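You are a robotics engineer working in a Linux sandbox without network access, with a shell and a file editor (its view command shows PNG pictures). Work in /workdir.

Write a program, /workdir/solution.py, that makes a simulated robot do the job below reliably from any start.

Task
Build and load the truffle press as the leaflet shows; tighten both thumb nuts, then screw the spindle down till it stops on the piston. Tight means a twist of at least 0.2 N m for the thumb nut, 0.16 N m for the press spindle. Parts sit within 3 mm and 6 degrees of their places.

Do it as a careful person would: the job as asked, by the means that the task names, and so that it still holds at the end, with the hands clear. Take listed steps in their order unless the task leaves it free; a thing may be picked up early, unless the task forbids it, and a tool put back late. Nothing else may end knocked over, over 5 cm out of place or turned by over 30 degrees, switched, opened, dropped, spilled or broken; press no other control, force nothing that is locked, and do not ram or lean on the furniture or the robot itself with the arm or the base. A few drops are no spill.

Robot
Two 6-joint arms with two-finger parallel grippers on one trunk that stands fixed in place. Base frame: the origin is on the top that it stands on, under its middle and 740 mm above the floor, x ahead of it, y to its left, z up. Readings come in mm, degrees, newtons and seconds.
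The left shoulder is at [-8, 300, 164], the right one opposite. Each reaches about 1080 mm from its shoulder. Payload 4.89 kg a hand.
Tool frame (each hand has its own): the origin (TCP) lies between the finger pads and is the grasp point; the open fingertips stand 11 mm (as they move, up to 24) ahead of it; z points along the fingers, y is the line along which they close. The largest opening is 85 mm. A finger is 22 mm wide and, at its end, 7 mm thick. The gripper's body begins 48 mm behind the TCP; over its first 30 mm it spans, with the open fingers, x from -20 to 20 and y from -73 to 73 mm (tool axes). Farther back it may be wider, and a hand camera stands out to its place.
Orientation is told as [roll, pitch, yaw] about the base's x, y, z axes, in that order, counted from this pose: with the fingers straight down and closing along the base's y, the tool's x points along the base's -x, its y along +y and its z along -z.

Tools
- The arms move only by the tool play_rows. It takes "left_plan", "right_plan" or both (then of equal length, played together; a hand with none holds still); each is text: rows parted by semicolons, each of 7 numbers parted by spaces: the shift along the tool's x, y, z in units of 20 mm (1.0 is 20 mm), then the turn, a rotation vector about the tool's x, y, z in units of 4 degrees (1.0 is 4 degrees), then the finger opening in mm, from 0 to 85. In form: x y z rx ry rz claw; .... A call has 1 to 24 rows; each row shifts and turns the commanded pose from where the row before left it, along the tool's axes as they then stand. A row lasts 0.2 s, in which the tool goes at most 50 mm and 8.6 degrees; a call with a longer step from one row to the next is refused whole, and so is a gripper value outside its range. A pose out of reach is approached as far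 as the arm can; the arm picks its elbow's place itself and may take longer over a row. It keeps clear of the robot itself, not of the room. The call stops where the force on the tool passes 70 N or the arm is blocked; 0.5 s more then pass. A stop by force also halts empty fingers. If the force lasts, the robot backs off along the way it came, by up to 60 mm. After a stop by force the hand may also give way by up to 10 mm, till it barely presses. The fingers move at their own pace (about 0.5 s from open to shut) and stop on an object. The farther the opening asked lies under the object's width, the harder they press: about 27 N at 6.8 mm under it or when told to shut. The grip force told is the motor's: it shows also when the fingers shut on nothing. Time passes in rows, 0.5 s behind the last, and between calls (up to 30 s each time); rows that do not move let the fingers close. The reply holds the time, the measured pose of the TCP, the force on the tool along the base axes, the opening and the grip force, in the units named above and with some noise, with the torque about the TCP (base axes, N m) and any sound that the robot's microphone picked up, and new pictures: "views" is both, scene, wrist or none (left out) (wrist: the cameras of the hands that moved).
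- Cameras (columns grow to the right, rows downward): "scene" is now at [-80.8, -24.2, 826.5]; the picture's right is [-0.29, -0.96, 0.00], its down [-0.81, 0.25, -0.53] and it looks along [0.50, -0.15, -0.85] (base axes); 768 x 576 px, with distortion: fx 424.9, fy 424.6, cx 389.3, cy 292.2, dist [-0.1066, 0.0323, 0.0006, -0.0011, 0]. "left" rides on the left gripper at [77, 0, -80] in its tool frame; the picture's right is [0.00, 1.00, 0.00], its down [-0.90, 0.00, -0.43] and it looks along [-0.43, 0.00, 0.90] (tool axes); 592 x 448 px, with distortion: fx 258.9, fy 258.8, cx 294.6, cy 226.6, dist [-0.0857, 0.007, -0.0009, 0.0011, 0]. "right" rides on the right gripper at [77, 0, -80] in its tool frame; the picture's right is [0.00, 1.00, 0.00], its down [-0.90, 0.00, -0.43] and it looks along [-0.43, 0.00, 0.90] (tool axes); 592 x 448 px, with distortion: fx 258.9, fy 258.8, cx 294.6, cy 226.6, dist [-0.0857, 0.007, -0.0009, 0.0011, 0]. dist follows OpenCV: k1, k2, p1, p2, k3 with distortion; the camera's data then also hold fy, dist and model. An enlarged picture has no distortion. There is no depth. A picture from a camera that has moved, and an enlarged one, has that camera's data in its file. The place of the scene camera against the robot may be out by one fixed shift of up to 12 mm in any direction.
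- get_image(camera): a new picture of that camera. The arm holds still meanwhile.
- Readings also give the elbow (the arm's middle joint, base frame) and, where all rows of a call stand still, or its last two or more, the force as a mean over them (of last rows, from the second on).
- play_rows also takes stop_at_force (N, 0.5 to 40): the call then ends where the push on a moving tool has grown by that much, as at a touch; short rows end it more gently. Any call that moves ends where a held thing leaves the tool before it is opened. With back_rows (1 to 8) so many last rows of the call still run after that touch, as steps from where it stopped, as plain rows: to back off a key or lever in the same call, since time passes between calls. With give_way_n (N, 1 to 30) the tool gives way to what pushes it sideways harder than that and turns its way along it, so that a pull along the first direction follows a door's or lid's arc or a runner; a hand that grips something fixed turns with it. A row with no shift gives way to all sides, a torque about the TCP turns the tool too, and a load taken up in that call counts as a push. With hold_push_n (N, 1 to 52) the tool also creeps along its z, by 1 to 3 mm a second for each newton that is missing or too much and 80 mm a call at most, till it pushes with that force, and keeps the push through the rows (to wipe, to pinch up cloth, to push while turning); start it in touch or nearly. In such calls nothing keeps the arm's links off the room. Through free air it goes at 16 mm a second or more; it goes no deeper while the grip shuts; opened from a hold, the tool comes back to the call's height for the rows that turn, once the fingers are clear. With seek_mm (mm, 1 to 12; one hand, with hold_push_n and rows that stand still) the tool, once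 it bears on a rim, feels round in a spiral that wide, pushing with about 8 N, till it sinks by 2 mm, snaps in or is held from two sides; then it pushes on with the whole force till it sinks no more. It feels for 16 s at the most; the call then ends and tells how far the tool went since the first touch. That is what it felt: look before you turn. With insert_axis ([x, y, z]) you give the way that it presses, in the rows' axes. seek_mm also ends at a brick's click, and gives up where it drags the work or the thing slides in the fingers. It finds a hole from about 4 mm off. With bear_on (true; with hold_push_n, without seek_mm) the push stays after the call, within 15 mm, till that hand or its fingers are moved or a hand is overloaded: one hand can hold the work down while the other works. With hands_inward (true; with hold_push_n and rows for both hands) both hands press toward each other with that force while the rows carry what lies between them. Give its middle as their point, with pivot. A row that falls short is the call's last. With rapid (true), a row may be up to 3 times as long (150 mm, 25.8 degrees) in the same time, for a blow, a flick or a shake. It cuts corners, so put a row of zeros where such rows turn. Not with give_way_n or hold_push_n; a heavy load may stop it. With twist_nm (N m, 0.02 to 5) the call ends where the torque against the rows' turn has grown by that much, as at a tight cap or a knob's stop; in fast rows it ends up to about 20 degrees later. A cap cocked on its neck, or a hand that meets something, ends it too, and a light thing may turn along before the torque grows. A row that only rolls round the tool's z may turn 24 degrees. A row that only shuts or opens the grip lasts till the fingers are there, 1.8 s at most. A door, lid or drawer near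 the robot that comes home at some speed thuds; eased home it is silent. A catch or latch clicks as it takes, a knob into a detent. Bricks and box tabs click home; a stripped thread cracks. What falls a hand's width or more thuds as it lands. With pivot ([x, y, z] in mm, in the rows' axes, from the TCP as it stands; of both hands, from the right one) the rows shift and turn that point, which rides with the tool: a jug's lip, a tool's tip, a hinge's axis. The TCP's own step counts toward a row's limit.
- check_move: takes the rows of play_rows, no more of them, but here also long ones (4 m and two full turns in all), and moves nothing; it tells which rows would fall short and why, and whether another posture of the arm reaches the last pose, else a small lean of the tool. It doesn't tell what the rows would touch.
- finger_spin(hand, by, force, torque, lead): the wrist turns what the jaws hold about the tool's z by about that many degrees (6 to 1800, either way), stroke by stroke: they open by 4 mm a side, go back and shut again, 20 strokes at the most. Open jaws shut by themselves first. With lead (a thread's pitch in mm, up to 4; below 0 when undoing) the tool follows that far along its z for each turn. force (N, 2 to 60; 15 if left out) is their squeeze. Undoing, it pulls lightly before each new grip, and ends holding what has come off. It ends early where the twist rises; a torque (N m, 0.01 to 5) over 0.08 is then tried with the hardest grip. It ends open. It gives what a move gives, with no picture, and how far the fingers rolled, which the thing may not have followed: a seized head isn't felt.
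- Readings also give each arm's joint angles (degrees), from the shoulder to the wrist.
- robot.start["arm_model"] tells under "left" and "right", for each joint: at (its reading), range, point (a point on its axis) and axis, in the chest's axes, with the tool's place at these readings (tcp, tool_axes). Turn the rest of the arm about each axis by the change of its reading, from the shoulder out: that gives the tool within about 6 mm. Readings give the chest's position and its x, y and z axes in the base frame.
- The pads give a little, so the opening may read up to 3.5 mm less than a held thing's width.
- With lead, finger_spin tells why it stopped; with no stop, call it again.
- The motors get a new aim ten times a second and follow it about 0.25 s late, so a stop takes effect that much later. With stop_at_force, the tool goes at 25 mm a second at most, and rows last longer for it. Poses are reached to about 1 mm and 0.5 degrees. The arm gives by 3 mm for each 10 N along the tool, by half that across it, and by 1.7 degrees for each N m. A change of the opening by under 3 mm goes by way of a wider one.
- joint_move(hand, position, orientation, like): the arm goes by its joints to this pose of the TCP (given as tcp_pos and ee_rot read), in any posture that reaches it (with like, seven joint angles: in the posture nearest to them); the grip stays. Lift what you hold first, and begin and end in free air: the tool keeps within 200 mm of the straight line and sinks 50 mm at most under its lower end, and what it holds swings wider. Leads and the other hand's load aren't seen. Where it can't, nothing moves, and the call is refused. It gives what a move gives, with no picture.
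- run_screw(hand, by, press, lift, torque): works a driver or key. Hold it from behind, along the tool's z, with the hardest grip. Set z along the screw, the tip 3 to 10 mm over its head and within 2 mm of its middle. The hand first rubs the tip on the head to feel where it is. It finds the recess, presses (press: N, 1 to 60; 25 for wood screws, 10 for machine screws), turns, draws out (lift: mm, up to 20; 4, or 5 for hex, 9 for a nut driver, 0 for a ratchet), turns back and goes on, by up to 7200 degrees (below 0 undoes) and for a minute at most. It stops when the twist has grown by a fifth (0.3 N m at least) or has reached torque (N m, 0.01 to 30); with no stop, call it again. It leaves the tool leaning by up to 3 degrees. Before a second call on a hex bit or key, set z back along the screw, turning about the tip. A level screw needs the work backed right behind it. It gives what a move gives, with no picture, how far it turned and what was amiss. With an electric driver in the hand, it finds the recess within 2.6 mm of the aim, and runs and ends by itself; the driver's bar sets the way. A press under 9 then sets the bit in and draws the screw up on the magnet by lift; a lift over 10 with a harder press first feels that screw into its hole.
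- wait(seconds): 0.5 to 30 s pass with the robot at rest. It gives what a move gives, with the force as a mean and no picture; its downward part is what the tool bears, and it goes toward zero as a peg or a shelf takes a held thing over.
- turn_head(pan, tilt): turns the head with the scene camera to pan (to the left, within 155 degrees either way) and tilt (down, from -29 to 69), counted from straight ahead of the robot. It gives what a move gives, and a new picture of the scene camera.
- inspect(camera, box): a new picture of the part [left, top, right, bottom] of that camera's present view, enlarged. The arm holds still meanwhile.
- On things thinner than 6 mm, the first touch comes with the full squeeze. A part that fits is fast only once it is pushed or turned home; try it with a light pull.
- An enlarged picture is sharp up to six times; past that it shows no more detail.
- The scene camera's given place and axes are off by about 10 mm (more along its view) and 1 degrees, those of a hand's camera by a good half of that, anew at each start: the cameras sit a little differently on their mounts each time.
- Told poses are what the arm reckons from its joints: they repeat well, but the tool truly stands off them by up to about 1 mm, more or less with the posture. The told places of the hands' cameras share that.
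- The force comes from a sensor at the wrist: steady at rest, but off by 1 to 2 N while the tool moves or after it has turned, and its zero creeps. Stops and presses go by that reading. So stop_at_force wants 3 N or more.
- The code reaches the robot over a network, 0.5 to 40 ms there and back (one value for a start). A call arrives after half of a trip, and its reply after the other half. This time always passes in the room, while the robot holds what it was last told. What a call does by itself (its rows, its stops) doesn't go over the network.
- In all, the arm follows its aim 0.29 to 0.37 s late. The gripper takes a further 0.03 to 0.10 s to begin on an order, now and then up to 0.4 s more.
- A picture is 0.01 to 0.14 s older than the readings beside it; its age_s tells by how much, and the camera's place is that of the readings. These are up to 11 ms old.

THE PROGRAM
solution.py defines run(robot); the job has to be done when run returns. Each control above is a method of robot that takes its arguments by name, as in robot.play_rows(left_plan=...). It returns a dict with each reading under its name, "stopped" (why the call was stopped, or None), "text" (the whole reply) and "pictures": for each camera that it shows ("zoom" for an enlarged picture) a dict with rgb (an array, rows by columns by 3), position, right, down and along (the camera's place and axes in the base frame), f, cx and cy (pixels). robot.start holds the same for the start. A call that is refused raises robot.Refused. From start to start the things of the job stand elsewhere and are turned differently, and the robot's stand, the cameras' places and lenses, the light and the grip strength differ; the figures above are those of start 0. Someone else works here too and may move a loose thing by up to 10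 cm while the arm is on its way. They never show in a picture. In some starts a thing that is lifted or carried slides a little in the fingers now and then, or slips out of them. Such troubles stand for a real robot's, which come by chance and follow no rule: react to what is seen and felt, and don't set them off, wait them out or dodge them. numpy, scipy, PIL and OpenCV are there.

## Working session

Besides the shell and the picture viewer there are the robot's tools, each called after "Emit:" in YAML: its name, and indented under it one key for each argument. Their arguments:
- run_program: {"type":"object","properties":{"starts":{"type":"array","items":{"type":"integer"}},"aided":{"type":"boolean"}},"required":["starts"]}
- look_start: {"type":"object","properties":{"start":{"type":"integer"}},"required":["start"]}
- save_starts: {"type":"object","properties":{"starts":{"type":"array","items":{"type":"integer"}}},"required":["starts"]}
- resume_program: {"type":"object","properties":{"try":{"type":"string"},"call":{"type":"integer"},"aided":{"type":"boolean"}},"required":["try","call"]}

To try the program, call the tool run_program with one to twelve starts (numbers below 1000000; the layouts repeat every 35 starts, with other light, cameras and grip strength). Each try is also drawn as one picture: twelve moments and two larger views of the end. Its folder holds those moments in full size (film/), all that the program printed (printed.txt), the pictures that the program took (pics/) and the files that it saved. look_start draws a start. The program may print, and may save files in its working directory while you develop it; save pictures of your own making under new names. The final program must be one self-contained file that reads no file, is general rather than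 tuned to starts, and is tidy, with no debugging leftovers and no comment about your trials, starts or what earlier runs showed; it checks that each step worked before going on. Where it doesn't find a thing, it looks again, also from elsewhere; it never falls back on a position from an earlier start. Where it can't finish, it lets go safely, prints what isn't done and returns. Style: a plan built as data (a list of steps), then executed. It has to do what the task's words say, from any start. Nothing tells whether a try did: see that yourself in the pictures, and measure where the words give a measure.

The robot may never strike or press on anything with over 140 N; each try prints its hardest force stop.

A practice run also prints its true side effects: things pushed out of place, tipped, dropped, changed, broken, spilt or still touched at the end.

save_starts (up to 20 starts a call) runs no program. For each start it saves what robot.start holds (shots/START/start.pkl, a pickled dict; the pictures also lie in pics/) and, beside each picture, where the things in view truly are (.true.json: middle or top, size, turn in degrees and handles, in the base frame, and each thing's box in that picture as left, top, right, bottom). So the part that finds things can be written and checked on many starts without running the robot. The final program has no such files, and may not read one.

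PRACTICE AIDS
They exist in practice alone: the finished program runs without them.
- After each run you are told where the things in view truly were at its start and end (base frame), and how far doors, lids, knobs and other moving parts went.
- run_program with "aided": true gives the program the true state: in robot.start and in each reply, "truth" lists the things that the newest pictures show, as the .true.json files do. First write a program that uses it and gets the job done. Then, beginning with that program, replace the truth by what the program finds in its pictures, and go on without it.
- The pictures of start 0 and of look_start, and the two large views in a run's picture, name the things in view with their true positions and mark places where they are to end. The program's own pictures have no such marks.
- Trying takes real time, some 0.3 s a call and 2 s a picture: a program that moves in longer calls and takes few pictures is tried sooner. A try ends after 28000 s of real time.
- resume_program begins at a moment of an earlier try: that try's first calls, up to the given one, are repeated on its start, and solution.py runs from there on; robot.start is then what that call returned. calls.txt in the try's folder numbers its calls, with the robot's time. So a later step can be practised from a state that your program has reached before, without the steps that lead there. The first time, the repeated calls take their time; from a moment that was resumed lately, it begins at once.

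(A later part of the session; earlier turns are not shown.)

```bash
cd /workdir/dev; cat 00_head.py 10_shapes.py 20_vision.py
```

```text
"""Build and load the truffle press.

The right hand does the work.  Its camera finds the parts by fitting their edges, every
part is measured again in the fingers, and every fit is felt with the wrist's force sensor.
Lengths are in mm, angles in degrees, forces in N.  A pose is a 4 x 4 matrix.
"""
import itertools
from collections import namedtuple
from functools import lru_cache

import cv2
import numpy as np
from scipy import ndimage
from scipy.spatial.transform import Rotation


class Trouble(Exception):
    """A step did not work as it should."""


# ---------------------------------------------------------------- poses

UP = np.array([0.0, 0.0, 1.0])
FINGERS_DOWN = np.diag([-1.0, 1.0, -1.0, 1.0])


def shift(x=0.0, y=0.0, z=0.0):
    pose = np.eye(4)
    pose[:3, 3] = x, y, z
    return pose


def turn(x=0.0, y=0.0, z=0.0):
    """The turn by this rotation vector."""
    pose = np.eye(4)
    pose[:3, :3] = cv2.Rodrigues(np.radians([x, y, z]))[0]
    return pose


def step(six):
    """A shift and then a turn, given as six numbers."""
    pose = turn(*six[3:])
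    pose[:3, 3] = six[:3]
    return pose


def inverse(pose):
    back = np.eye(4)
    back[:3, :3] = pose[:3, :3].T
    back[:3, 3] = -pose[:3, 3] @ pose[:3, :3]
    return back


def difference(a, b):
    """The six numbers of the step from pose a to pose b, in a's axes."""
    change = inverse(a) @ b
    return np.r_[change[:3, 3], Rotation.from_matrix(change[:3, :3]).as_rotvec(degrees=True)]


def apply(pose, points):
    return np.asarray(points, float) @ pose[:3, :3].T + pose[:3, 3]


def origin(pose):
    return pose[:3, 3].copy()


def heading(pose):
    return np.degrees(np.arctan2(pose[1, 0], pose[0, 0]))


def lean(pose):
    """How far the pose's z axis is off the upright."""
    return np.degrees(np.arccos(np.clip(pose[2, 2], -1, 1)))


def wrap(angle):
    return (angle + 180) % 360 - 180


def length(vectors):
    return np.linalg.norm(vectors, axis=-1)


def unit(vectors):
    return vectors / np.maximum(length(vectors), 1e-9)[..., None]


def around(count):
    """Evenly spread level unit vectors."""
    angle = np.arange(count) * 2 * np.pi / count
    return np.c_[np.cos(angle), np.sin(angle), np.zeros(count)]


def between(a, b, most=45.0, most_turn=8.0):
    """Poses on the straight way from a to b, in steps no longer than given."""
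    change = difference(a, b)
    count = int(np.ceil(max(length(change[:3]) / most, length(change[3:]) / most_turn, 1e-6)))
    return [a @ step(change * (i + 1) / count) for i in range(count)]


# ---------------------------------------------------------------- shapes

def tube(z0, z1, outer, inner=0.0, x=0.0):
    return [x, 0.0, 0.0, 0.0, outer, inner if inner else -1e3, z0, z1]


def block(z0, z1, half_x, half_y, x=0.0, y=0.0):
    return [x, y, half_x, half_y, 0.0, -1e3, z0, z1]


def ring(z, radius, x=0.0, fillet=0.0):
    """Edge elements (point, tangent, fillet radius) along a level circle."""
    out = around(max(16, int(radius * 3)))
    return rounded(radius * out + [x, 0, z], np.cross(UP, out), fillet)


def line(a, b, fillet=0.0):
    """Edge elements along a line; with a fillet, the outline of a rod round that line."""
    a, b = np.array(a, float), np.array(b, float)
    points = np.linspace(a, b, max(3, int(length(b - a) / 2.5)))
    return rounded(points, np.tile(unit(b - a), (len(points), 1)), fillet)


def rounded(points, tangents, fillet):
    sides = (fillet, -fillet) if fillet else (0.0,)
    return np.vstack([np.c_[points, tangents, np.full(len(points), side)] for side in sides])


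def rectangle(z, half_x, half_y, fillet=0.0):
    return np.vstack([line((-half_x + 3, s * half_y, z), (half_x - 3, s * half_y, z), fillet) for s in (-1, 1)]
                     + [line((s * half_x, -half_y + 3, z), (s * half_x, half_y - 3, z), fillet) for s in (-1, 1)])


class Shape:
    """Upright solids for collisions and hiding, and the edges that a camera sees on them."""

    def __init__(self, solids, edges=()):
        self.solids = np.array(solids, float)
        self.edges = np.vstack(edges) if len(edges) else np.zeros((0, 7))
        self.height = self.solids[:, 7].max()
        self.skin = np.vstack([self.surface(*solid) for solid in self.solids])
        self.middle = (self.skin.min(0) + self.skin.max(0)) / 2
        self.radius = length(self.skin - self.middle).max()

    @staticmethod
    def surface(x, y, half_x, half_y, outer, inner, z0, z1, spacing=7.0):
        def spread(a, b):
            return np.linspace(a, b, int(np.ceil((b - a) / spacing)) + 1)
        if outer:
            rim = outer * around(max(8, int(6.3 * outer / spacing)))[:, :2]
            lid = np.vstack([r * around(8)[:, :2] for r in spread(max(inner, 0), outer)[:-1]])
        else:
            lid = np.array(list(itertools.product(spread(-half_x, half_x), spread(-half_y, half_y))))
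            rim = lid[(np.abs(lid) > np.array([half_x, half_y]) - 1e-6).any(1)]
        layers = [(rim, z) for z in spread(z0, z1)] + [(lid, z0), (lid, z1)]
        return np.vstack([np.c_[flat + [x, y], np.full(len(flat), z)] for flat, z in layers])

    def distance(self, points):
        """Signed distance of points, given in the shape's own frame."""
        x, y, half_x, half_y, outer, inner, z0, z1 = self.solids.T
        dx, dy = np.abs(points[..., :1] - x) - half_x, np.abs(points[..., 1:2] - y) - half_y
        out = np.hypot(np.maximum(dx, 0), np.maximum(dy, 0))
        side = np.maximum(out + np.minimum(np.maximum(dx, dy), 0) - outer, inner - out)
        end = np.maximum(z0 - points[..., 2:], points[..., 2:] - z1)
        return (np.hypot(np.maximum(side, 0), np.maximum(end, 0)) + np.minimum(np.maximum(side, end), 0)).min(-1)


POSTS = (-52.0, 52.0)

SHAPES = {
    "frame": Shape(
        [block(0, 16, 80, 50), tube(16, 20, 35, 29.5)]
        + [tube(z0, z1, r, x=x) for x in POSTS for z0, z1, r in ((16, 56, 9), (56, 166, 6), (166, 190, 3))],
        [ring(20, 35), ring(20, 31), ring(16.4, 29), rectangle(13.5, 77.5, 47.5, 2.5)]
        + [ring(z, r, x) for x in POSTS for z, r in ((55.5, 8.7), (165.2, 5.8), (190, 2.2))]),
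    "cup": Shape([tube(0, 26, 28, 25), tube(0, 4, 28)], [ring(26, 28), ring(26, 24.9), ring(4, 24.9)]),
    "holder": Shape(
        [tube(0, 18, 31, 26), tube(0, 4, 31, 19)] + [tube(0, 14, 12, 6.5, x) for x in POSTS]
        + [block(0, 14, 7, 6, x) for x in (-36, 36)],
        [ring(18, 31), ring(18, 27.3), ring(4, 18.9)] + [ring(14, r, x) for x in POSTS for r in (12, 6.5)]),
    "die": Shape([tube(0, 4, 25, 11), tube(0, 16, 16.5, 13.4)], [ring(16, 13.4), ring(16, 16.5), ring(4, 25)]),
    "barrel": Shape([tube(0, 80, 25, 21)], [ring(80, 25), ring(80, 22.4), ring(78.5, 21)]),
    "roll": Shape([tube(0, 58, 19)], [ring(57.6, 17.2), ring(55.4, 18.7), line((0, 0, 22), (0, 0, 54), 18.9)]),
    "piston": Shape([tube(0, 12, 20.4), tube(0, 24, 11)], [ring(24, 11), ring(12, 20.4), ring(2.8, 20.4)]),
    "crossbar": Shape(
        [tube(0, 14, 15, 6.5)] + [tube(0, 14, 12, 3.4, x) for x in POSTS] + [block(0, 14, 16, 8, x) for x in (-28, 28)],
        [ring(14, 15), ring(14, 7.9), ring(12.5, 6.5)] + [ring(14, r, x) for x in POSTS for r in (12, 3.4)]
        + [line((s * 16, y, 13.5), (s * 40, y, 13.5)) for s in (-1, 1) for y in (-7.8, 7.8)]),
    "nut": Shape([tube(5, 16, 13.8, 3.2), tube(0, 5, 9, 3.2)], [ring(16, 3.2), ring(16, 11.7), ring(13.7, 13.6)]),
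    "spindle": Shape(
        [tube(0, 70, 6), tube(0, 76, 1), tube(70, 76, 9.6), tube(76, 94, 23.7)],
        [ring(94, 21.6), ring(92, 23.5), ring(78, 23.5), ring(76, 21.6), ring(70, 9.6),
         line((0, 0, 78), (0, 0, 92), 23.6), line((0, 0, 70), (0, 0, 76), 9.6), line((0, 0, 3), (0, 0, 68), 5.4)]),
    "stand": Shape([block(0, 4, 26, 26), tube(0, 40, 16, 6.5)], [ring(40, 16), ring(40, 6.5)]),
}


def tip_ahead(opening):
    """How far the fingertips stand ahead of the TCP."""
    return np.interp(opening, (0, 20, 40, 60, 72, 85), (23.7, 23.6, 22.0, 18.7, 15.6, 11.0))


@lru_cache(maxsize=None)
def gripper(opening):
    """The hand with its camera, in the tool frame, for an opening in whole mm."""
    tip, half = tip_ahead(opening), opening / 2
    knuckle = np.interp(opening, (0, 40, 85), (59, 65, 73))
    solids = [block(-98, -47, 20, 42), tube(-200, -98, 38), block(-120, -78, 12, 14, x=-41),
              block(-115, -79, 17, 14, x=80), block(-122, -97, 16, 8, x=52)]
    for side in (-1, 1):
        for z0, z1, half_x, y0, y1 in ((tip - 37, tip, 11, half, half + 7),
                                       (tip - 40, tip - 6, 11, half, half + 14),
                                       (tip - 62, tip - 39, 19, max(half - 10, 0), min(half + 36, knuckle)),
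                                       (-100, tip - 60, 19, 20, knuckle)):
            solids.append(block(z0, z1, half_x, (y1 - y0) / 2, y=side * (y0 + y1) / 2))
    return Shape(solids)


# ---------------------------------------------------------------- seeing

class Camera:
    """The hand's camera: its told place in the tool frame, and the step from there to its true one."""

    def __init__(self, picture, tool):
        self.mount = inverse(tool) @ told_pose(picture)
        self.error = np.zeros(6)


def told_pose(picture):
    left, _, right = np.linalg.svd(np.array([picture["right"], picture["down"], picture["along"]]).T)
    pose = shift(*picture["position"])
    pose[:3, :3] = left @ right
    return pose


class View:
    """One picture of the hand's camera, taken at this pose of the tool and opening of the fingers."""

    def __init__(self, picture, camera, tool, opening):
        self.camera, self.told = camera, tool @ camera.mount
        self.hand = (gripper(round(opening)), tool)
        self.focal = np.array([picture["f"], picture.get("fy", picture["f"])])
        self.centre = np.array([picture["cx"], picture["cy"]])
        self.distortion = picture.get("dist")
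        self.rgb = picture["rgb"]
        self.size = np.array(self.rgb.shape[1::-1])
        gain = np.float32(110.0 / max(np.median(self.rgb.mean(2)), 50.0))
        self.image = cv2.GaussianBlur(self.rgb * gain, (0, 0), 0.7)
        self.fields = {}

    @property
    def pose(self):
        return self.told @ step(self.camera.error)

    def project(self, points, pose=None):
        local = apply(inverse(self.pose if pose is None else pose), points)
        depth = np.maximum(local[..., 2], 1.0)
        x, y = local[..., 0] / depth, local[..., 1] / depth
        if self.distortion is not None:
            k1, k2, p1, p2 = self.distortion[:4]
            r2 = np.minimum(x * x + y * y, 3.5)
            radial = 1 + r2 * (k1 + r2 * k2)
            x, y = (x * radial + 2 * p1 * x * y + p2 * (r2 + 2 * x * x),
                    y * radial + 2 * p2 * x * y + p1 * (r2 + 2 * y * y))
        return np.stack([x, y], -1) * self.focal + self.centre

    def inside(self, pixels, margin=3.0):
        return ((pixels > margin) & (pixels < self.size - 1 - margin)).all(-1)

    def scale(self, point):
        """Millimetres per pixel at that point."""
        return max(apply(inverse(self.pose), point)[2], 1.0) / self.focal[0]

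    def field(self, blur):
        """Edge direction at each pixel as a doubled angle, of length near 1 on a clear edge."""
        blur = max(0.7, 2 ** (round(2 * np.log2(blur)) / 2))
        if blur not in self.fields:
            self.fields[blur] = edge_field(self.image, blur)
        return self.fields[blur]


def sample(image, pixels, method=cv2.INTER_LINEAR):
    """Values of the image at an array (rows, columns, 2) of places."""
    return cv2.remap(image, pixels.astype(np.float32), None, method, borderMode=cv2.BORDER_REPLICATE)


def edge_field(image, blur):
    fine = max(0.5, blur / 2)
    smooth = cv2.GaussianBlur(image, (0, 0), fine)
    gx, gy = (cv2.Sobel(smooth, cv2.CV_32F, *order, scale=np.hypot(fine, 0.9) / 8) for order in ((1, 0), (0, 1)))
    xx, xy, yy = ((a * b).sum(2) for a, b in ((gx, gx), (gx, gy), (gy, gy)))
    tensor = cv2.GaussianBlur(np.dstack([xx - yy, 2 * xy, xx + yy]), (0, 0), blur * 0.7)
    return tensor[..., :2] / (tensor[..., 2:] + 60.0)


def hidden(points, eye, solids):
    """Which points are hidden from the eye by any of the solids (shape, pose)."""
    rays = eye - points
    far = length(rays)
    rays = rays / far[:, None]
    blocked = np.zeros(len(points), bool)
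    for shape, pose in solids:
        towards = apply(pose, shape.middle) - points
        along = (towards * rays).sum(1)
        half = np.sqrt(np.maximum(shape.radius ** 2 - (towards ** 2).sum(1) + along ** 2, 0))
        first, last = np.maximum(along - half, 0.5), np.minimum(along + half, far - 25)
        test = np.flatnonzero((last > first) & ~blocked)
        depths = first[test, None] + (last - first)[test, None] * np.linspace(0, 1, 36) ** 1.4
        probes = apply(inverse(pose), points[test, None] + depths[..., None] * rays[test, None])
        blocked[test] = (shape.distance(probes) < -0.8).any(1)
    return blocked


def facing_edges(shape, pose, eye):
    """Points and tangents, in the shape's frame, of its edges and outlines as seen from the eye."""
    eye = apply(inverse(pose), eye)
    points, tangents, fillets = shape.edges[:, :3], shape.edges[:, 3:6], shape.edges[:, 6]
    points = points + fillets[:, None] * unit(np.cross(tangents, eye - points))
    rays = unit(eye - points)
    keep = (shape.distance(points) > -0.9) & (length(np.cross(tangents, rays)) > 0.25)
    keep &= (fillets == 0) | (shape.distance(points - 6 * rays) > -0.8)
    return points[keep], tangents[keep]


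def outline(view, shape, pose, others=()):
    """Those edges that lie in the picture and are hidden by nothing."""
    points, tangents = facing_edges(shape, pose, origin(view.pose))
    keep = view.inside(view.project(apply(pose, points)))
    keep[keep] = ~hidden(apply(pose, points[keep]), origin(view.pose), [(shape, pose), view.hand, *others])
    return points[keep], tangents[keep]


def image_normals(view, points, tangents):
    pixels = view.project(points)
    along = unit(view.project(points + 0.2 * tangents) - pixels)
    return pixels, np.stack([-along[..., 1], along[..., 0]], -1)


def agreement(views, shape, poses, tolerance, others=(), most=160):
    """For each of several nearby poses, how well the views show the shape's edges there (up to 1)."""
    poses = np.asarray(poses)
    middle = poses[len(poses) // 2]
    total, count = np.zeros(len(poses)), 1e-9
    for view in views:
        points, tangents = outline(view, shape, middle, others)
        if len(points) < 12:
            continue
        pick = np.linspace(0, len(points) - 1, min(most, len(points))).astype(int)
        turned = poses[:, :3, :3].transpose(0, 2, 1)
        pixels, normals = image_normals(view, points[pick] @ turned + poses[:, None, :3, 3], tangents[pick] @ turned)
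        field = sample(view.field(tolerance / view.scale(apply(middle, shape.middle))), pixels)
        nx, ny = normals[..., 0], normals[..., 1]
        match = field[..., 0] * (nx * nx - ny * ny) + field[..., 1] * 2 * nx * ny
        total += (match * view.inside(pixels)).mean(1) * len(points)
        count += len(points)
    return total / count


def search(views, shape, pose, spans, spacing, others=()):
    """The best pose on a grid of steps from this pose; spans are the six half-widths."""
    turn_spacing = np.degrees(spacing / max(length(shape.edges[:, :3] - shape.middle).max(), 1.0))
    axes = [np.arange(-int(span / gap), int(span / gap) + 1) * gap
            for span, gap in zip(spans, [spacing] * 3 + [turn_spacing] * 3)]
    grid = np.array(list(itertools.product(*axes)))
    steps = np.tile(np.eye(4), (len(grid), 1, 1))
    steps[:, :3, :3] = Rotation.from_rotvec(grid[:, 3:], degrees=True).as_matrix()
    steps[:, :3, 3] = grid[:, :3] + shape.middle - steps[:, :3, :3] @ shape.middle
    poses = pose @ steps
    return poses[agreement(views, shape, poses, 0.6 * spacing, others).argmax()]


Marks = namedtuple("Marks", "view points normals pixels scale weights")


def trace(view, points, tangents, pose, reach):
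    """Finds the picture's edge near each expected one, within `reach` mm."""
    scale = view.scale(apply(pose, points.mean(0)))
    pixels, normals = image_normals(view, apply(pose, points), tangents @ pose[:3, :3].T)
    width = max(reach / scale, 1.6)
    gap = max(0.5, width / 16)
    offsets = np.arange(-np.ceil(width / gap) - 2, np.ceil(width / gap) + 3) * gap
    along = np.stack([normals[:, 1], -normals[:, 0]], -1)
    profile = np.mean([sample(view.image, (pixels + side * along)[:, None] + offsets[:, None] * normals[:, None],
                              cv2.INTER_CUBIC) for side in (-1.0, 0.0, 1.0)], 0)
    slope = length(profile[:, 2:] - profile[:, :-2]) / (2 * gap)
    before, here, after = slope[:, :-2], slope[:, 1:-1], slope[:, 2:]
    offsets = offsets[2:-2]
    merit = np.sqrt(here) * (here >= before) * (here >= after) * np.exp(-0.7 * (offsets / width) ** 2)
    best = np.arange(len(points)), merit.argmax(1)
    bend = np.minimum(before[best] - 2 * here[best] + after[best], -1e-6)
    found = offsets[best[1]] + gap * np.clip(0.5 * (before[best] - after[best]) / bend, -0.5, 0.5)
    weights = (merit[best] > 0) * here[best] ** 2 / (here[best] ** 2 + 30.0)
    return Marks(view, points, normals, pixels + found[:, None] * normals, scale, weights)


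def misses(marks, pose, camera_pose=None):
    """How far, in mm, the shape's edges at this pose lie from the traced ones."""
    return ((marks.view.project(apply(pose, marks.points), camera_pose) - marks.pixels) * marks.normals).sum(1) * marks.scale


def solve(residuals, start, spread, weights, noise, rounds=4):
    """Robust least squares; `spread` tells how far each unknown may be from zero (0: fixed)."""
    values, free = np.array(start, float), np.flatnonzero(spread)
    prior = np.diag(1 / np.asarray(spread, float)[free] ** 2)
    base = residuals(values)
    slopes = np.array([(residuals(values + 1e-3 * np.eye(len(values))[i]) - base) / 1e-3 for i in free]).T
    for _ in range(rounds):
        now = residuals(values)
        weighted = slopes.T * (weights / (noise ** 2 + now ** 2))
        values[free] -= np.linalg.solve(weighted @ slopes + prior, weighted @ now + prior @ values[free])
    return values


Fit = namedtuple("Fit", "pose support marks")


def fit(views, shape, pose, spread, others=(), expected=None, reaches=(1.4, 0.8, 0.5)):
    """Draws the pose on to the edges in the views.

    `spread` is how far the pose may be from the expected one, as six numbers in its own axes.
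    The support is the share of the shape's visible edges that the views show where they should be.
    """
    about = (pose if expected is None else expected) @ shift(*shape.middle)
    back = shift(*-shape.middle)
    values = difference(about, pose @ shift(*shape.middle)) * (np.asarray(spread) > 0)
    outlines = [(view, *outline(view, shape, pose, others)) for view in views]
    outlines = [entry for entry in outlines if len(entry[1]) >= 12]
    if not outlines:
        return Fit(pose, 0.0, [])
    for reach in reaches:
        marks = [trace(*entry, about @ step(values) @ back, reach) for entry in outlines]
        noise = np.concatenate([np.full(len(m.points), np.hypot(reach / 4, m.scale / 4)) for m in marks])
        weights = np.concatenate([m.weights for m in marks])
        values = solve(lambda v: np.concatenate([misses(m, about @ step(v) @ back) for m in marks]),
                       values, spread, weights / 4, noise)
    pose = about @ step(values) @ back
    close = np.concatenate([np.abs(misses(m, pose)) < 0.35 + 0.4 * m.scale for m in marks])
    return Fit(pose, float((weights * close).mean()), marks)


def calibrate(camera, sightings):
    """Finds the camera's error from (pose, marks) of upright things, each seen from several sides."""
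    def placed(values, i):
        x, y, angle = values[6 + 3 * i:9 + 3 * i]
        return sightings[i][0] @ step([x, y, 0, 0, 0, angle])

    def residuals(values):
        error = step(values[:6])
        return np.concatenate([misses(m, placed(values, i), m.view.told @ error)
                               for i, (_, marks) in enumerate(sightings) for m in marks])
    every = [m for _, marks in sightings for m in marks]
    noise = np.concatenate([np.full(len(m.points), np.hypot(0.25, m.scale / 4)) for m in every])
    values = np.r_[camera.error, np.zeros(3 * len(sightings))]
    for looseness in (12, 4, 1):
        values = solve(residuals, values, [5, 5, 5, 0.6, 0.6, 0.6] + [20, 20, 10] * len(sightings),
                       np.concatenate([m.weights for m in every]) / 8, noise * looseness)
    camera.error = values[:6]
    return [placed(values, i) for i in range(len(sightings))]
```

```bash
cd /workdir/dev; cat 22_survey.py 25_reach.py 30_arm.py dbg.py x.sh p.sh; cat /tmp/core.py /tmp/data.py /tmp/t5.py
```

```text
# ---------------------------------------------------------------- finding things on the table

CELL = 2.0
WINDOW = 560.0


def hand_mask(view):
    """1 where the picture shows the room, 0 where the hand is in the way."""
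    shape, tool = view.hand
    mask = np.ones(view.size[::-1], np.float32)
    for solid in shape.solids[shape.solids[:, 7] > -60]:
        points = Shape.surface(*solid)
        pixels = view.project(apply(tool, points[points[:, 2] > -75]))
        cv2.fillConvexPoly(mask, cv2.convexHull(np.round(pixels).astype(np.int32)), 0.0)
    return cv2.erode(mask, np.ones((15, 15)), borderValue=0)


class Overhead:
    """A view redrawn as if from straight above: a level at any height is a scaled copy of it."""

    def __init__(self, view):
        self.eye = origin(view.pose)
        line = np.arange(-WINDOW, WINDOW, CELL)
        points = np.stack(np.broadcast_arrays(line[:, None] + self.eye[0], line + self.eye[1], 0.0), -1)
        pixels = view.project(points)
        ahead = unit(points - self.eye) @ view.pose[:3, 2] > 0.5
        self.seen = sample(hand_mask(view), pixels) * ahead * np.float32(self.eye[2] / length(points - self.eye) > 0.56)
        self.colour = sample(view.image, pixels)
        self.edges = edge_field(self.colour, 0.8) * self.seen[..., None]

    def level(self, image, height, corner, size):
        scale = self.eye[2] / (self.eye[2] - height)
        x, y = ((corner - self.eye[:2]) * scale + WINDOW) / CELL
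        return cv2.warpAffine(image, np.array([[scale, 0, y], [0, scale, x]]), (int(size[1]), int(size[0])),
                              flags=cv2.INTER_LINEAR | cv2.WARP_INVERSE_MAP)


class Survey:
    """Several views of a part of the table, joined level by level."""

    def __init__(self, views, low, high):
        self.views, self.overheads = views, [Overhead(view) for view in views]
        self.corner = np.array(low, float)
        self.size = ((np.array(high) - low) / CELL).astype(int)
        self.levels = {}

    def total(self, name, height):
        return sum(view.level(getattr(view, name), height, self.corner, self.size) for view in self.overheads)

    def edges(self, height):
        """The edge directions on which the views agree at this height."""
        height = 2 * round(height / 2)
        if height not in self.levels:
            self.levels[height] = cv2.split(self.total("edges", height) / (self.total("seen", height) + 1)[..., None])
        return self.levels[height]

    def scores(self, shape, pose):
        """How well the shape's edges show if this pose is shifted to each cell."""
        eye = np.array([0.0, 0.0, 600.0])
        points, tangents = facing_edges(shape, pose, eye)
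        points, tangents = apply(pose, points), tangents @ pose[:3, :3].T
        keep = np.flatnonzero(~hidden(points, eye, [(shape, pose)]) & (np.abs(tangents[:, 2]) < 0.7))
        keep = keep[np.linspace(0, len(keep) - 1, min(72, len(keep))).astype(int)]
        rim = int(shape.radius / CELL) + 2
        rows, columns = self.size - 2 * rim
        total = np.zeros((rows, columns), np.float32)
        for point, (tx, ty) in zip(points[keep], unit(tangents[keep, :2])):
            i, j = np.round(point[:2] / CELL).astype(int) + rim
            for field, weight in zip(self.edges(point[2]), (tx * tx - ty * ty, -2 * tx * ty)):
                cv2.scaleAdd(field[i:i + rows, j:j + columns], weight / len(keep), total, total)
        return np.pad(total, rim)

    def likely(self, shape, poses, count):
        """The best few of these poses at any place, as (score, pose), no two of them alike."""
        found = []
        for pose in poses:
            scores = self.scores(shape, pose)
            for _ in range(count):
                _, best, _, (j, i) = cv2.minMaxLoc(scores)
                found.append((best, shift(*self.corner + CELL * np.array([i, j])) @ pose))
                cv2.circle(scores, (j, i), 6, 0.0, -1)
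        kept = []
        for score, pose in sorted(found, key=lambda entry: -entry[0]):
            if len(kept) < count and all(length(apply(pose, shape.middle) - apply(other, shape.middle)) > 12
                                         or pose[:3, 2] @ other[:3, 2] < 0.8 for _, other in kept):
                kept.append((score, pose))
        return kept


def resting(shape, tilt, yaw, ground=0.0):
    """The pose of a shape that is tipped over by `tilt` and rests with its middle above the origin."""
    pose = turn(z=yaw) @ turn(x=tilt) @ shift(*-shape.middle)
    return shift(z=ground - apply(pose, shape.skin)[:, 2].min()) @ pose


# ---------------------------------------------------------------- the right arm's build

FOOT = np.array([60.0, -420.0, 0.0])
SHOULDER_HEIGHT, UPPER_ARM, FOREARM, SIDESTEP, WRIST, HAND = 164.0, 425.0, 392.0, 134.0, 100.0, 242.0


def wrist_turn(swing, pitch, bend, roll):
    return turn(z=swing) @ turn(y=pitch) @ turn(x=90 - bend) @ turn(z=-roll) @ FINGERS_DOWN


def posture(pose):
    """A tool pose as swing of the arm, reach of the wrist, height of the TCP and three wrist angles.

    Straight lines in these numbers lead round the arm's foot and keep the wrist within its ranges.
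    """
    x, y, _ = origin(pose) - HAND * pose[:3, 2] - FOOT
    reach = np.sqrt(max(x * x + y * y - SIDESTEP ** 2, 0.0))
    swing = np.degrees(np.arctan2(y, x) - np.arctan2(SIDESTEP, reach))
    out, side, up = (turn(z=-swing) @ pose)[:3, 2]
    pitch, bend = np.degrees(np.arctan2(-out, -up)), np.degrees(np.arccos(np.clip(side, -1, 1)))
    roll = heading(inverse(wrist_turn(swing, pitch, bend, 0)) @ pose)
    return np.array([swing, reach, pose[2, 3], pitch, bend, roll])


def tool_pose(numbers):
    swing, reach, height, pitch, bend, roll = numbers
    pose = wrist_turn(swing, pitch, bend, roll)
    pose[:3, 3] = FOOT + apply(turn(z=swing), [reach, SIDESTEP, 0]) + HAND * pose[:3, 2]
    pose[2, 3] = height
    return pose


def limbs(pose):
    """The joint angles for a tool pose, and the arm's pieces as ends and radii of capsules."""
    swing, reach, height, pitch, bend, roll = posture(pose)
    level = height - HAND * pose[2, 2]
    link = np.array([np.cos(np.radians(pitch)), 0, -np.sin(np.radians(pitch))])
    shoulder, wrist = np.array([0, 0, SHOULDER_HEIGHT]), np.array([reach, 0, level]) - WRIST * link
    span = length(wrist - shoulder)
    fold = np.arccos(np.clip((span ** 2 - UPPER_ARM ** 2 - FOREARM ** 2) / (2 * UPPER_ARM * FOREARM), -1, 1))
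    rise = (np.arctan2(wrist[0], wrist[2] - SHOULDER_HEIGHT)
            - np.arctan2(FOREARM * np.sin(fold), UPPER_ARM + FOREARM * np.cos(fold)))
    elbow = shoulder + UPPER_ARM * np.array([np.sin(rise), 0, np.cos(rise)])
    side, fingers = np.array([0.0, 1.0, 0.0]), (turn(z=-swing) @ pose)[:3, 2]
    centre = wrist + WRIST * link + SIDESTEP * side
    ends = np.array([
        [[0, 0, 0], shoulder],
        [shoulder, shoulder + 150 * side],
        [shoulder + 138 * side, elbow + 138 * side],
        [elbow + 7 * side, wrist + 7 * side],
        [wrist, wrist + SIDESTEP * side],
        [wrist + SIDESTEP * side - 15 * link, centre],
        [centre - 15 * fingers, centre + 105 * fingers]])
    rise, fold = np.degrees([rise, fold])
    joints = np.array([swing, rise, fold, rise + fold - pitch, bend, roll])
    return joints, FOOT + apply(turn(z=swing), ends)


# ---------------------------------------------------------------- moving

class Arm:
    """One arm: keeps count of its commanded pose and of its latest readings."""

    def __init__(self, robot, side):
        self.robot, self.side = robot, side
        self.camera = Camera()
        self.read(robot.start)
        self.aim, self.claw = self.pose, float(np.clip(self.opening, 0, 85))
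        self.lens = robot.start["pictures"][side]
        self.mount = inverse(self.pose) @ View(self.lens, self.camera).told

    def read(self, reply):
        self.pose = shift(*reply[self.side + "_tcp_pos"])
        self.pose[:3, :3] = Rotation.from_euler("xyz", reply[self.side + "_ee_rot"], degrees=True).as_matrix()
        self.pose = self.pose @ FINGERS_DOWN
        self.force = np.array(reply[self.side + "_contact_force"], float)
        self.moment = np.array(reply[self.side + "_moment"], float)
        self.opening = reply[self.side + "_opening"]
        self.squeeze = reply[self.side + "_grip_force"]
        self.joints = np.delete(reply[self.side + "_joint angles"], 2)
        self.reply = reply
        return reply

    def rows(self, poses):
        changes = [difference(a, b) / [20, 20, 20, 4, 4, 4] for a, b in zip([self.aim] + poses, poses)]
        return "; ".join(" ".join(f"{value:.5f}" for value in (*change, self.claw)) for change in changes)

    def play(self, poses, **options):
        """Runs through the poses, a row each; tells why it was stopped, if it was."""
        for first in range(0, len(poses), 24):
            part = poses[first:first + 24]
            reply = self.read(self.robot.play_rows(**{self.side + "_plan": self.rows(part)}, **options))
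            self.aim = part[-1]
            stopped = reply["stopped"] or ("out of reach" if "out of reach" in reply["text"] else None)
            if stopped:
                self.aim = self.pose
                return stopped
        return None

    def path(self, waypoints, most=45.0, most_turn=8.0):
        return [pose for a, b in zip([self.aim] + waypoints, waypoints) for pose in between(a, b, most, most_turn)]

    def move(self, *waypoints, most=45.0, most_turn=8.0, rest=2):
        """Goes through free air and comes to rest."""
        stopped = self.play(self.path(list(waypoints), most, most_turn) + [waypoints[-1]] * rest)
        if stopped:
            raise Trouble(f"the {self.side} arm was stopped: {stopped}")

    def grip(self, opening):
        self.claw = float(np.clip(opening, 0, 85))
        self.play([self.aim] * 2)

    def blockers(self):
        return [(gripper(round(self.opening)), self.pose)]

    def look(self):
        return View(self.robot.get_image(camera=self.side)["pictures"][self.side], self.camera, self.blockers())

    def zoom(self, points):
        """An enlarged picture of the part of the view that holds these points."""
        whole = View(self.lens, self.camera)
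        pixels = np.clip(whole.project(points, self.pose @ self.mount @ step(self.camera.error)), 0, whole.size)
        low, high = pixels.min(0), pixels.max(0)
        half = whole.size * np.clip(((high - low + 16) / whole.size).max(), 1 / 6, 1) / 2
        middle = np.clip((low + high) / 2, half, whole.size - half)
        box = [int(round(value)) for value in (*(middle - half), *(middle + half))]
        return View(self.robot.inspect(camera=self.side, box=box)["pictures"]["zoom"], self.camera, self.blockers())


# ---- development only
import pickle, time
np.set_printoptions(precision=2, suppress=True, linewidth=170)
class Logged:
    def __init__(s, robot, verbose=True):
        s._r = robot; s.start = robot.start; s.Refused = robot.Refused; s.log = []; s.verbose = verbose; s.truth = {}
        s.note(robot.start)
    def note(s, r):
        for t in r.get('truth') or []: s.truth.setdefault(t['name'], {}); s.truth[t['name']] = t
        s.last_truth = r.get('truth') or getattr(s, 'last_truth', [])
    def __getattr__(s, name):
        def call(**kw):
            r = getattr(s._r, name)(**kw); s.note(r)
            s.log.append((name, kw, {k: v for k, v in r.items() if k != 'pictures'}))
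            if s.verbose and 'right_tcp_pos' in r:
                h = 'left' if 'left_plan' in kw or kw.get('hand') == 'left' else 'right'
                extra = [l for l in r['text'].split('\n') if not l.startswith(('left_', 'right_', 'time', 'chest', 'head', 'right joints', 'left joints'))]
                opts = {k: v for k, v in kw.items() if not k.endswith('_plan') and k != 'hand'}
                n = kw.get(h + '_plan', '').count(';') + 1
                print(f"  [{len(s.log)}] {r['time']} {name[:6]}{n} {opts or ''} {r[h+'_tcp_pos']} {r[h+'_ee_rot']} F{r[h+'_contact_force']} M{r[h+'_moment']} o{r[h+'_opening']} g{r[h+'_grip_force']}", ' | '.join(extra))
            return r
        return call
def draw(view, items, name=None):
    im = cv2.resize(view.rgb, None, fx=1.5, fy=1.5, interpolation=cv2.INTER_CUBIC)
    for shape, pose in items:
        P, _ = outline(view, shape, pose)
        for u in view.project(apply(pose, P)):
            cv2.circle(im, tuple(int(round(((c + .5) * 1.5 - .5) * 16)) for c in u), 14, (255, 0, 255), -1, cv2.LINE_AA, 4)
    if name: cv2.imwrite(name, im[..., ::-1])
    return im
def six(T):
    return np.r_[T[:3, 3], Rotation.from_matrix(T[:3, :3]).as_euler('xyz', degrees=True)]
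TRUE = {'frame': 'press frame', 'cup': 'catch cup', 'holder': 'die holder', 'die': 'brass die', 'barrel': 'press barrel', 'roll': 'chilled paste roll', 'piston': 'press piston',
        'crossbar': 'press crossbar', 'nut': 'thumb nut', 'spindle': 'press spindle', 'stand': 'spindle holder'}
def true_pose(t, kind):
    T = shift(*t['centre']) @ turn(z=t['yaw'])
    if kind == 'spindle': T = T @ turn(x=t['tilt'])
    return T @ shift(*-SHAPES[kind].middle)

#!/bin/bash
# build an experiment: core + debug helpers + given files
cd /workdir; cat dev/00_head.py dev/10_shapes.py dev/20_vision.py dev/25_reach.py dev/30_arm.py dev/dbg.py "$@" > solution.py; python3 -m py_compile solution.py
#!/bin/bash
# compact print of a run's output
d=$(ls -d /workdir/runs/${1}* | tail -1)
grep -v STATE $d/printed.txt | sed 's/  */ /g; s/the force on the tool changed by as much as was asked.*/TOUCH/' | cut -c1-${2:-330}
import glob, pickle
for f in sorted(glob.glob('/workdir/dev/[0-9]*.py')): exec(compile(open(f).read(), f, 'exec'))
exec(open('/workdir/dev/dbg.py').read())
exec(open('/tmp/core.py').read())
def load(s, run='016'):
    st, out = pickle.load(open(f'/workdir/runs/{run}_start{s}/survey.pkl','rb'))
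    tr = {}
    for t in st['truth'] + [t for o in out for t in o[2]]: tr[(t['name'], tuple(np.round(np.array(t['centre'])/8)))] = t
    return st, out, list(tr.values())
KIND = {v: k for k, v in TRUE.items()}
def views_of(s, run='016'):
    st, out, tr = load(s, run)
    T = shift(*st['right_tcp_pos']); T[:3, :3] = Rotation.from_euler('xyz', st['right_ee_rot'], degrees=True).as_matrix()
    cam = Camera(st['pictures']['right'], T @ FINGERS_DOWN)
    return cam, [View(o[0], cam, o[1], 85) for o in out], tr
STARTS = [0, 1, 2, 3, 5, 8, 9, 10, 13, 15]
exec(open('/tmp/data.py').read())
cv2.setNumThreads(1)
cals = {}
for s in STARTS:
    cam, views, tr = views_of(s)
    t0 = time.time()
    S = Survey(views, (-80, -820), (760, 200)); t1 = time.time()
    sh = SHAPES['frame']
    c = S.likely(sh, [resting(sh, 0, a) for a in range(0, 180, 5)], 3)
    F = [t for t in tr if t['name'] == 'press frame'][0]
    print(s, 'time %.1f %.1f' % (t1 - t0, time.time() - t1), F['centre'], F['yaw'], [(round(a, 2), np.round(origin(T)[:2]).tolist(), round(heading(T))) for a, T in c])
    if s == 0:
        im = S.total('colour', 16) * 0; w = 1e-3
        for o in S.overheads: im += o.level(o.colour * o.seen[..., None], 16, S.corner, S.size)
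        im /= (S.total('seen', 16) + 1e-3)[..., None]
        e = np.hypot(*S.edges(16))
        cv2.imwrite('/tmp/m.png', cv2.resize(np.vstack([im[..., ::-1], np.dstack([e * 255] * 3)])[::-1, ::-1], None, fx=1.6, fy=1.6))
```

```bash
cd /workdir/dev; cat xa.py e10.py e6.py e8.py; cat mont.py
```

```text
ON_TABLE = (10, 10, 0, 0, 0, 10)
def tool(p, yaw, tilt=0):
    return shift(*p) @ turn(z=yaw) @ turn(y=tilt) @ FINGERS_DOWN
def run(robot):
    robot = Logged(robot)
    try: work(robot)
    finally: pickle.dump(robot.log, open('log.pkl', 'wb'))
def setup(robot):
    L, A = Arm(robot, 'left'), Arm(robot, 'right')
    things = {}
    for t in robot.start['truth']:
        for k, n in TRUE.items():
            if t['name'] == n: things[k + ('2' if k in things else '')] = (k, true_pose(t, k))
    things['stand'] = ('stand', shift(460, -425, 0))
    L.move(tool([400, 300, 330], 0))
    A.move(tool([400, -600, 330], 0))
    views = []
    for p, yaw in (([400, -400, 290], 0), ([480, -200, 290], 30), ([330, -200, 290], 100), ([350, -300, 290], 0), ([330, -330, 290], -90)):
        A.move(tool(p, yaw), rest=4); views.append(A.look())
    for rnd in range(2):
        S = []; names = []
        for n, (k, T) in things.items():
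            if k in ('spindle', 'roll'): continue
            marks = []
            for v in views:
                T1 = search([v], SHAPES[k], T, (12, 12, 0, 0, 0, 0), 1.0) if rnd == 0 else T
                f = fit([v], SHAPES[k], T1, ON_TABLE)
                if f.support > 0.45: marks += f.marks
            if len(marks) > 1: S.append((T, marks)); names.append(n)
        for n, T in zip(names, calibrate(A.camera, S)): things[n] = (things[n][0], T)
        print('cal', A.camera.error, [(n, len(s[1])) for n, s in zip(names, S)])
    return L, A, things

def settle(A, target, tol=0.3):
    for _ in range(3):
        d = origin(target) - origin(A.pose); dy = wrap(heading(target) - heading(A.pose))
        if length(d[:2]) < tol and abs(dy) < 0.25: break
        a = shift(d[0], d[1], 0) @ A.aim @ turn(z=-dy)
        A.move(shift(z=3) @ a, a, rest=1)
def measure(A, k, T, spread=ON_TABLE, others=(), spans=(3, 3, 0, 0, 0, 0), tag='', v=None):
    sh = SHAPES[k]
    v = v or A.zoom(apply(T, sh.skin))
    T1 = search([v], sh, T, spans, 0.8, others)
    f = fit([v], sh, T1, spread, others, expected=T)
    print('   fit', k, tag, 'support %.2f' % f.support, 'change', difference(T, f.pose), 'pose', six(f.pose))
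    draw(v, [(sh, f.pose)], f'v{len(A.robot.log):03d}_{k}_{tag}.png')
    return f.pose
LONG = ('holder', 'crossbar')
def pick(A, k, T, yaw, width, tipz, force=0):
    z = tipz + tip_ahead(width)
    A.claw = min(85, width + 22)
    p = origin(T)
    A.move(tool([*origin(A.aim)[:2], 290], heading(A.aim @ FINGERS_DOWN)), tool([p[0], p[1], 290], yaw), tool([p[0], p[1], max(SHAPES[k].height + 60, 100)], yaw), rest=3)
    T = measure(A, k, T, tag='table'); p = origin(T)
    A.move(tool([p[0], p[1], z + 25], yaw), rest=0)
    A.play(A.path([tool([p[0], p[1], z], yaw)], 4) + [tool([p[0], p[1], z], yaw)], stop_at_force=6)
    held = inverse(A.pose) @ T
    A.grip(force)
    A.move(tool([p[0], p[1], 290], yaw), rest=2)
    return held
def inhand(A, k, held):
    T = measure(A, k, A.pose @ held, (2, 2, 2, 3, 3, 4 * (k in LONG)), tag='inhand', spans=(2, 2, 1, 0, 0, 5 * (k in LONG)))
    return inverse(A.pose) @ T
def lower(A, dz, gap, force=5):
    return A.play(A.path([shift(z=-dz) @ A.aim], gap) + [shift(z=-dz) @ A.aim] * 2, stop_at_force=force)
def state(A, things):
    print('STATE', repr(({n: (k, np.round(six(T), 2).tolist()) for n, (k, T) in things.items()}, np.round(A.camera.error, 3).tolist())))
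def restore(robot, st):
    robot.start = {**robot.start, 'pictures': robot.get_image(camera='right')['pictures']}; A = Arm(robot, 'right'); A.camera.error = np.array(st[1])
    things = {}
    for n, (k, s) in st[0].items():
        T = shift(*s[:3]); T[:3, :3] = Rotation.from_euler('xyz', s[3:], degrees=True).as_matrix(); things[n] = (k, T)
    return A, things
def truth(robot, *kinds):
    print('   truth', [(t['name'], t['centre'], t['yaw'], t['tilt']) for t in robot.last_truth if t['name'] in [TRUE[k] for k in kinds]])
def assemble(A, things, hold, n, width, tipz, yaw, seat, entry, gap, tgt, x=0, release=True):
    k, T = things[n]
    print('==', n)
    held = pick(A, k, T, yaw, width, tipz)
    F = things['frame'][1]
    fy = heading(F)
    if k in LONG:
        opts = [F @ turn(z=a) for a in (0, 180)]
        G = min(opts, key=lambda G: abs(heading(G @ inverse(held) @ FINGERS_DOWN)))
    else:
        G = F @ shift(x) @ turn(z=40 + heading(FINGERS_DOWN @ held))
    A.move(shift(z=260) @ G @ inverse(held), shift(z=max(entry + 6, 196 - SHAPES[k].height)) @ G @ inverse(held), rest=3)
    others = [(SHAPES[kk], TT) for kk, TT in (things[m] for m in hold + ['frame'] if m != tgt)]
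    held0 = held
    held = inhand(A, k, held)
    TT = measure(A, tgt, things[tgt][1], others=others + [(SHAPES[k], A.pose @ held)], tag='target')
    things[tgt] = (tgt, TT)
    p = origin(TT) + (origin(F @ shift(x)) - origin(F))
    G = shift(*p[:2], 0) @ turn(z=heading(G) if k not in LONG else heading(G) + wrap(2 * (heading(TT) - heading(G))) / 2)
    goal = shift(z=entry + 3) @ G @ inverse(held)
    A.move(goal, most=15); settle(A, goal)
    if k == 'holder':
        print(lower(A, 22, 3)); goal = shift(z=-22) @ goal; settle(A, goal)
        print('   part at', six(A.pose @ held), 'goal', six(G))
        if lower(A, 12, 1):
            A.play([A.aim] * 2, hold_push_n=8, seek_mm=3); A.aim = A.pose
        print(lower(A, origin(A.pose @ held)[2] - seat - 6, 5))
    elif k == 'roll':
        print(lower(A, 10, 1)); print(lower(A, 36, 3))
    z = origin(A.pose @ held)[2]
    print(lower(A, z - (seat + gap if gap else seat - 3), 1.0, 4))
    print('   part at', six(A.pose @ held), 'force', A.force)
    things[n] = (k, shift(z=seat) @ G); hold.append(n)
    if release:
        A.grip(width + 10)
        A.move(shift(z=40) @ A.aim, most=10, rest=3)
        others = [(SHAPES[kk], TT) for kk, TT in (things[m] for m in hold + ['frame'] if m != n)]
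        measure(A, k, things[n][1], (3, 3, 3, 2, 2, 3), others, tag='placed')
        truth(A.robot, k, 'frame')
    state(A, things)
    return held
def spin(A, **kw):
    r = A.read(A.robot.finger_spin(hand='right', **kw)); A.aim = A.pose; A.claw = A.opening
    return r
def roll(A, angle, pitch, per=24.0, **kw):
    n = int(np.ceil(abs(angle) / per))
    return A.play([A.aim @ shift(z=pitch * angle * (i + 1) / n / 360) @ turn(z=angle * (i + 1) / n) for i in range(n)], **kw)

def take_spindle(A, things, lam):
    T = things['spindle'][1]; sh = SHAPES['spindle']
    A.claw = 70
    def grasp(T):
        K = apply(T, [0, 0, 85]); a = T[:3, 2]
        return tool(K, np.degrees(np.arctan2(a[1], a[0])), lam) @ shift(z=-6)
    c = apply(T, sh.middle)
    A.move(tool([c[0] + 20, c[1], 290], 0), tool([c[0] + 20, c[1], 150], 0), rest=3)
    v = A.zoom(c + 60 * around(8))
    cands = [shift(*c) @ turn(z=a) @ turn(x=77) @ shift(*-sh.middle) for a in range(0, 360, 5)]
    cands = [search([v], sh, T, (4, 0, 4, 0, 0, 0), 2.0) for T in cands]
    T = max(cands, key=lambda T: agreement([v], sh, [T], 1.5)[0])
    T = measure(A, 'spindle', T, (5, 0.5, 5, 1, 6, 0), spans=(3, 0, 3, 0, 4, 0), tag='far', v=v)
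    G = grasp(T)
    A.move(G @ shift(z=-120), G @ shift(z=-70), rest=3)
    T = measure(A, 'spindle', T, (5, 0.5, 5, 1, 6, 0), spans=(5, 0, 5, 0, 6, 0), tag='table')
    G = grasp(T)
    A.move(G @ shift(z=-30), rest=0)
    A.play(A.path([G], 4) + [G], stop_at_force=6)
    held = inverse(A.pose) @ T
    A.grip(0)
    A.move(shift(z=330 - G[2, 3]) @ G)
    return held
def inhand2(A, held):
    T = measure(A, 'spindle', A.pose @ held, (2, 2, 2, 5, 2, 0), tag='inhand', spans=(0, 3, 2, 8, 0, 0))
    return inverse(A.pose) @ T
def sweep(a, b):
    ca, cb = posture(a), posture(b)
    fine = [tool_pose(ca + (cb - ca) * s) for s in np.linspace(0, 1, 9)]
    d = np.array([difference(p, q) for p, q in zip(fine, fine[1:])])
    n = int(np.ceil(8 * max(length(d[:, :3]).max() / 46, length(d[:, 3:]).max() / 8.2)))
    return [tool_pose(ca + (cb - ca) * (i + 1) / n) for i in range(n)]
SURVEY = [(-88, 205, -70), (-50, 400, -80), (-38, 390, -170), (-30, 190, -120), (-7, 375, -170), (2, 230, 0), (20, 280, 110), (34, 520, 170), (31, 475, 60), (50, 355, 40)]
def run(robot):
    robot = Logged(robot, verbose=False)
    L, A = Arm(robot, 'left'), Arm(robot, 'right')
    L.move(shift(z=340 - L.aim[2, 3]) @ L.aim, shift(380, 400, 340) @ FINGERS_DOWN)
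    A.move(shift(z=330 - A.aim[2, 3]) @ A.aim, rest=0)
    out = []
    fr = [t for t in robot.start['truth'] if t['name'] == 'press frame'][0]['centre']
    for swing, reach, roll in SURVEY:
        if length(np.array(fr[:2]) - FOOT[:2]) < 280 and swing < -31: continue
        T = tool_pose([swing, reach, 330, 0, 90, roll])
        s = A.play(sweep(A.aim, T) + [T] * 3)
        if s: print(s)
        r = robot.get_image(camera='right')
        out.append((r['pictures']['right'], A.pose, r['truth'], A.reply['right_joint angles']))
        print(A.reply['time'], difference(A.pose @ A.mount, View(r['pictures']['right'], A.camera).told))
    pickle.dump((robot.start, out), open('survey.pkl', 'wb'))

def work(robot):
    L, A, things = setup(robot)
    A.move(tool([390, -255, 290], -50), rest=4)
    for d in (shift(x=0.25), shift(y=0.25), None):
        for sign, n in ((1, 7), (-1, 7)):
            for _ in range(n):
                A.play([(d if sign > 0 else inverse(d)) @ A.aim if d is not None else A.aim @ turn(z=0.2 * sign)])
                print('      aim', six(A.aim @ FINGERS_DOWN), 'err', six(A.pose @ FINGERS_DOWN) - six(A.aim @ FINGERS_DOWN))
    hold = []
    for args in (('cup', 56, 11, 0, 16, 20, 0, 'frame'), ('holder', 62, 4, -30, 55, 190, 0, 'frame'), ('die', 33, 10.5, 0, 59, 73, 4.5, 'holder'),
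             ('barrel', 50, 58, 90, 63, 76, 0, 'holder'), ('roll', 38, 48, 0, 75, 143, 21, 'barrel'), ('piston', 22, 13.5, 90, 133, 143, 0, 'barrel'), ('crossbar', 30, 2, -4, 166, 190, 0, 'frame')):
        assemble(A, things, hold, *args)
    A.move(shift(z=60) @ A.aim)
ST = ({'frame': ('frame', [389.64, -255.01, 0.0, 0.0, 0.0, -89.94]), 'cup': ('cup', [390.81, -255.38, 16.0, 0.0, 0.0, 153.46]), 'holder': ('holder', [389.7, -255.2, 56.0, 0.0, 0.0, 89.72]), 'die': ('die', [389.7, -255.2, 60.0, 0.0, 0.0, 54.84]), 'barrel': ('barrel', [389.7, -255.2, 64.0, 0.0, 0.0, 170.76]), 'roll': ('roll', [389.7, -255.2, 76.0, 0.0, 0.0, -151.89]), 'piston': ('piston', [389.7, -255.2, 134.0, 0.0, 0.0, 118.19]), 'crossbar': ('crossbar', [390.68, -254.93, 166.0, 0.0, 0.0, 90.09]), 'nut': ('nut', [390.73, -306.93, 180.0, 0.0, 0.0, 51.1]), 'nut2': ('nut', [345.0, -367.11, 0.0, 0.0, 0.0, 103.67]), 'spindle': ('spindle', [266.5, -461.06, 5.43, 77.0, 0.0, 164.0]), 'stand': ('stand', [460.2, -425.28, 0.0, 0.0, 0.0, -0.16])}, [1.534, 1.608, -3.38, -0.321, -0.098, -0.105])

def spin(A, **kw):
    r = A.read(A.robot.finger_spin(hand='right', **kw)); A.aim = A.pose; A.claw = A.opening
    return r
def roll(A, angle, pitch, per=24.0, **kw):
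    n = int(np.ceil(abs(angle) / per))
    return A.play([A.aim @ shift(z=pitch * angle * (i + 1) / n / 360) @ turn(z=angle * (i + 1) / n) for i in range(n)], **kw)
def work(robot):
    A, things = restore(robot, ST)
    hold = 'cup holder die barrel roll piston crossbar nut'.split()
    spin(A, by=720, force=15, torque=0.3, lead=0.8)
    things['nut'] = ('nut', measure(A, 'nut', things['nut'][1], (1, 1, 8, 1, 1, 0), spans=(2, 2, 2, 0, 0, 0), tag='spun'))
    truth(robot, 'nut', 'frame')
    A.grip(0); robot.wait(seconds=0.5)
    for i in range(4):
        if roll(A, 1.5, 0, per=0.5, twist_nm=0.3): break
    A.grip(45); truth(robot, 'nut', 'frame')
    A.move(shift(z=40) @ A.aim)
    assemble(A, things, hold, 'nut2', 27.6, 4, 53, 180, 190, 0, 'crossbar', x=-52, release=False)
    for i in range(6):
        A.grip(38)
        roll(A, -(165 + A.joints[5]), 0)
        A.grip(23)
        roll(A, 330, 0.8, twist_nm=0.2)
    A.grip(38); roll(A, -A.joints[5], 0)
    things['nut2'] = ('nut', measure(A, 'nut', things['nut2'][1], (1, 1, 8, 1, 1, 0), spans=(2, 2, 3, 0, 0, 0), tag='spun'))
    truth(robot, 'nut', 'frame')
    spin(A, by=900, force=15, torque=0.3, lead=0.8)
    things['nut2'] = ('nut', measure(A, 'nut', things['nut2'][1], (1, 1, 8, 1, 1, 0), spans=(2, 2, 3, 0, 0, 0), tag='spun'))
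    truth(robot, 'nut', 'frame')
    A.move(shift(z=80) @ A.aim)
    state(A, things)
import sys, os
from PIL import Image, ImageDraw
def mont(paths, out, cols=3, scale=1.0):
    ims=[Image.open(p).convert('RGB') for p in paths]
    w=int(max(i.width for i in ims)*scale); h=int(max(i.height for i in ims)*scale)
    rows=(len(ims)+cols-1)//cols
    W=Image.new('RGB',(w*cols,h*rows))
    for k,(i,p) in enumerate(zip(ims,paths)):
        i=i.resize((int(i.width*scale),int(i.height*scale)),Image.LANCZOS)
        ImageDraw.Draw(i).text((3,3),os.path.basename(p),fill=(255,255,0))
        W.paste(i,((k%cols)*w,(k//cols)*h))
    W.save(out)
if __name__=='__main__':
    mont(sys.argv[4:], sys.argv[1], int(sys.argv[2]), float(sys.argv[3]))
```

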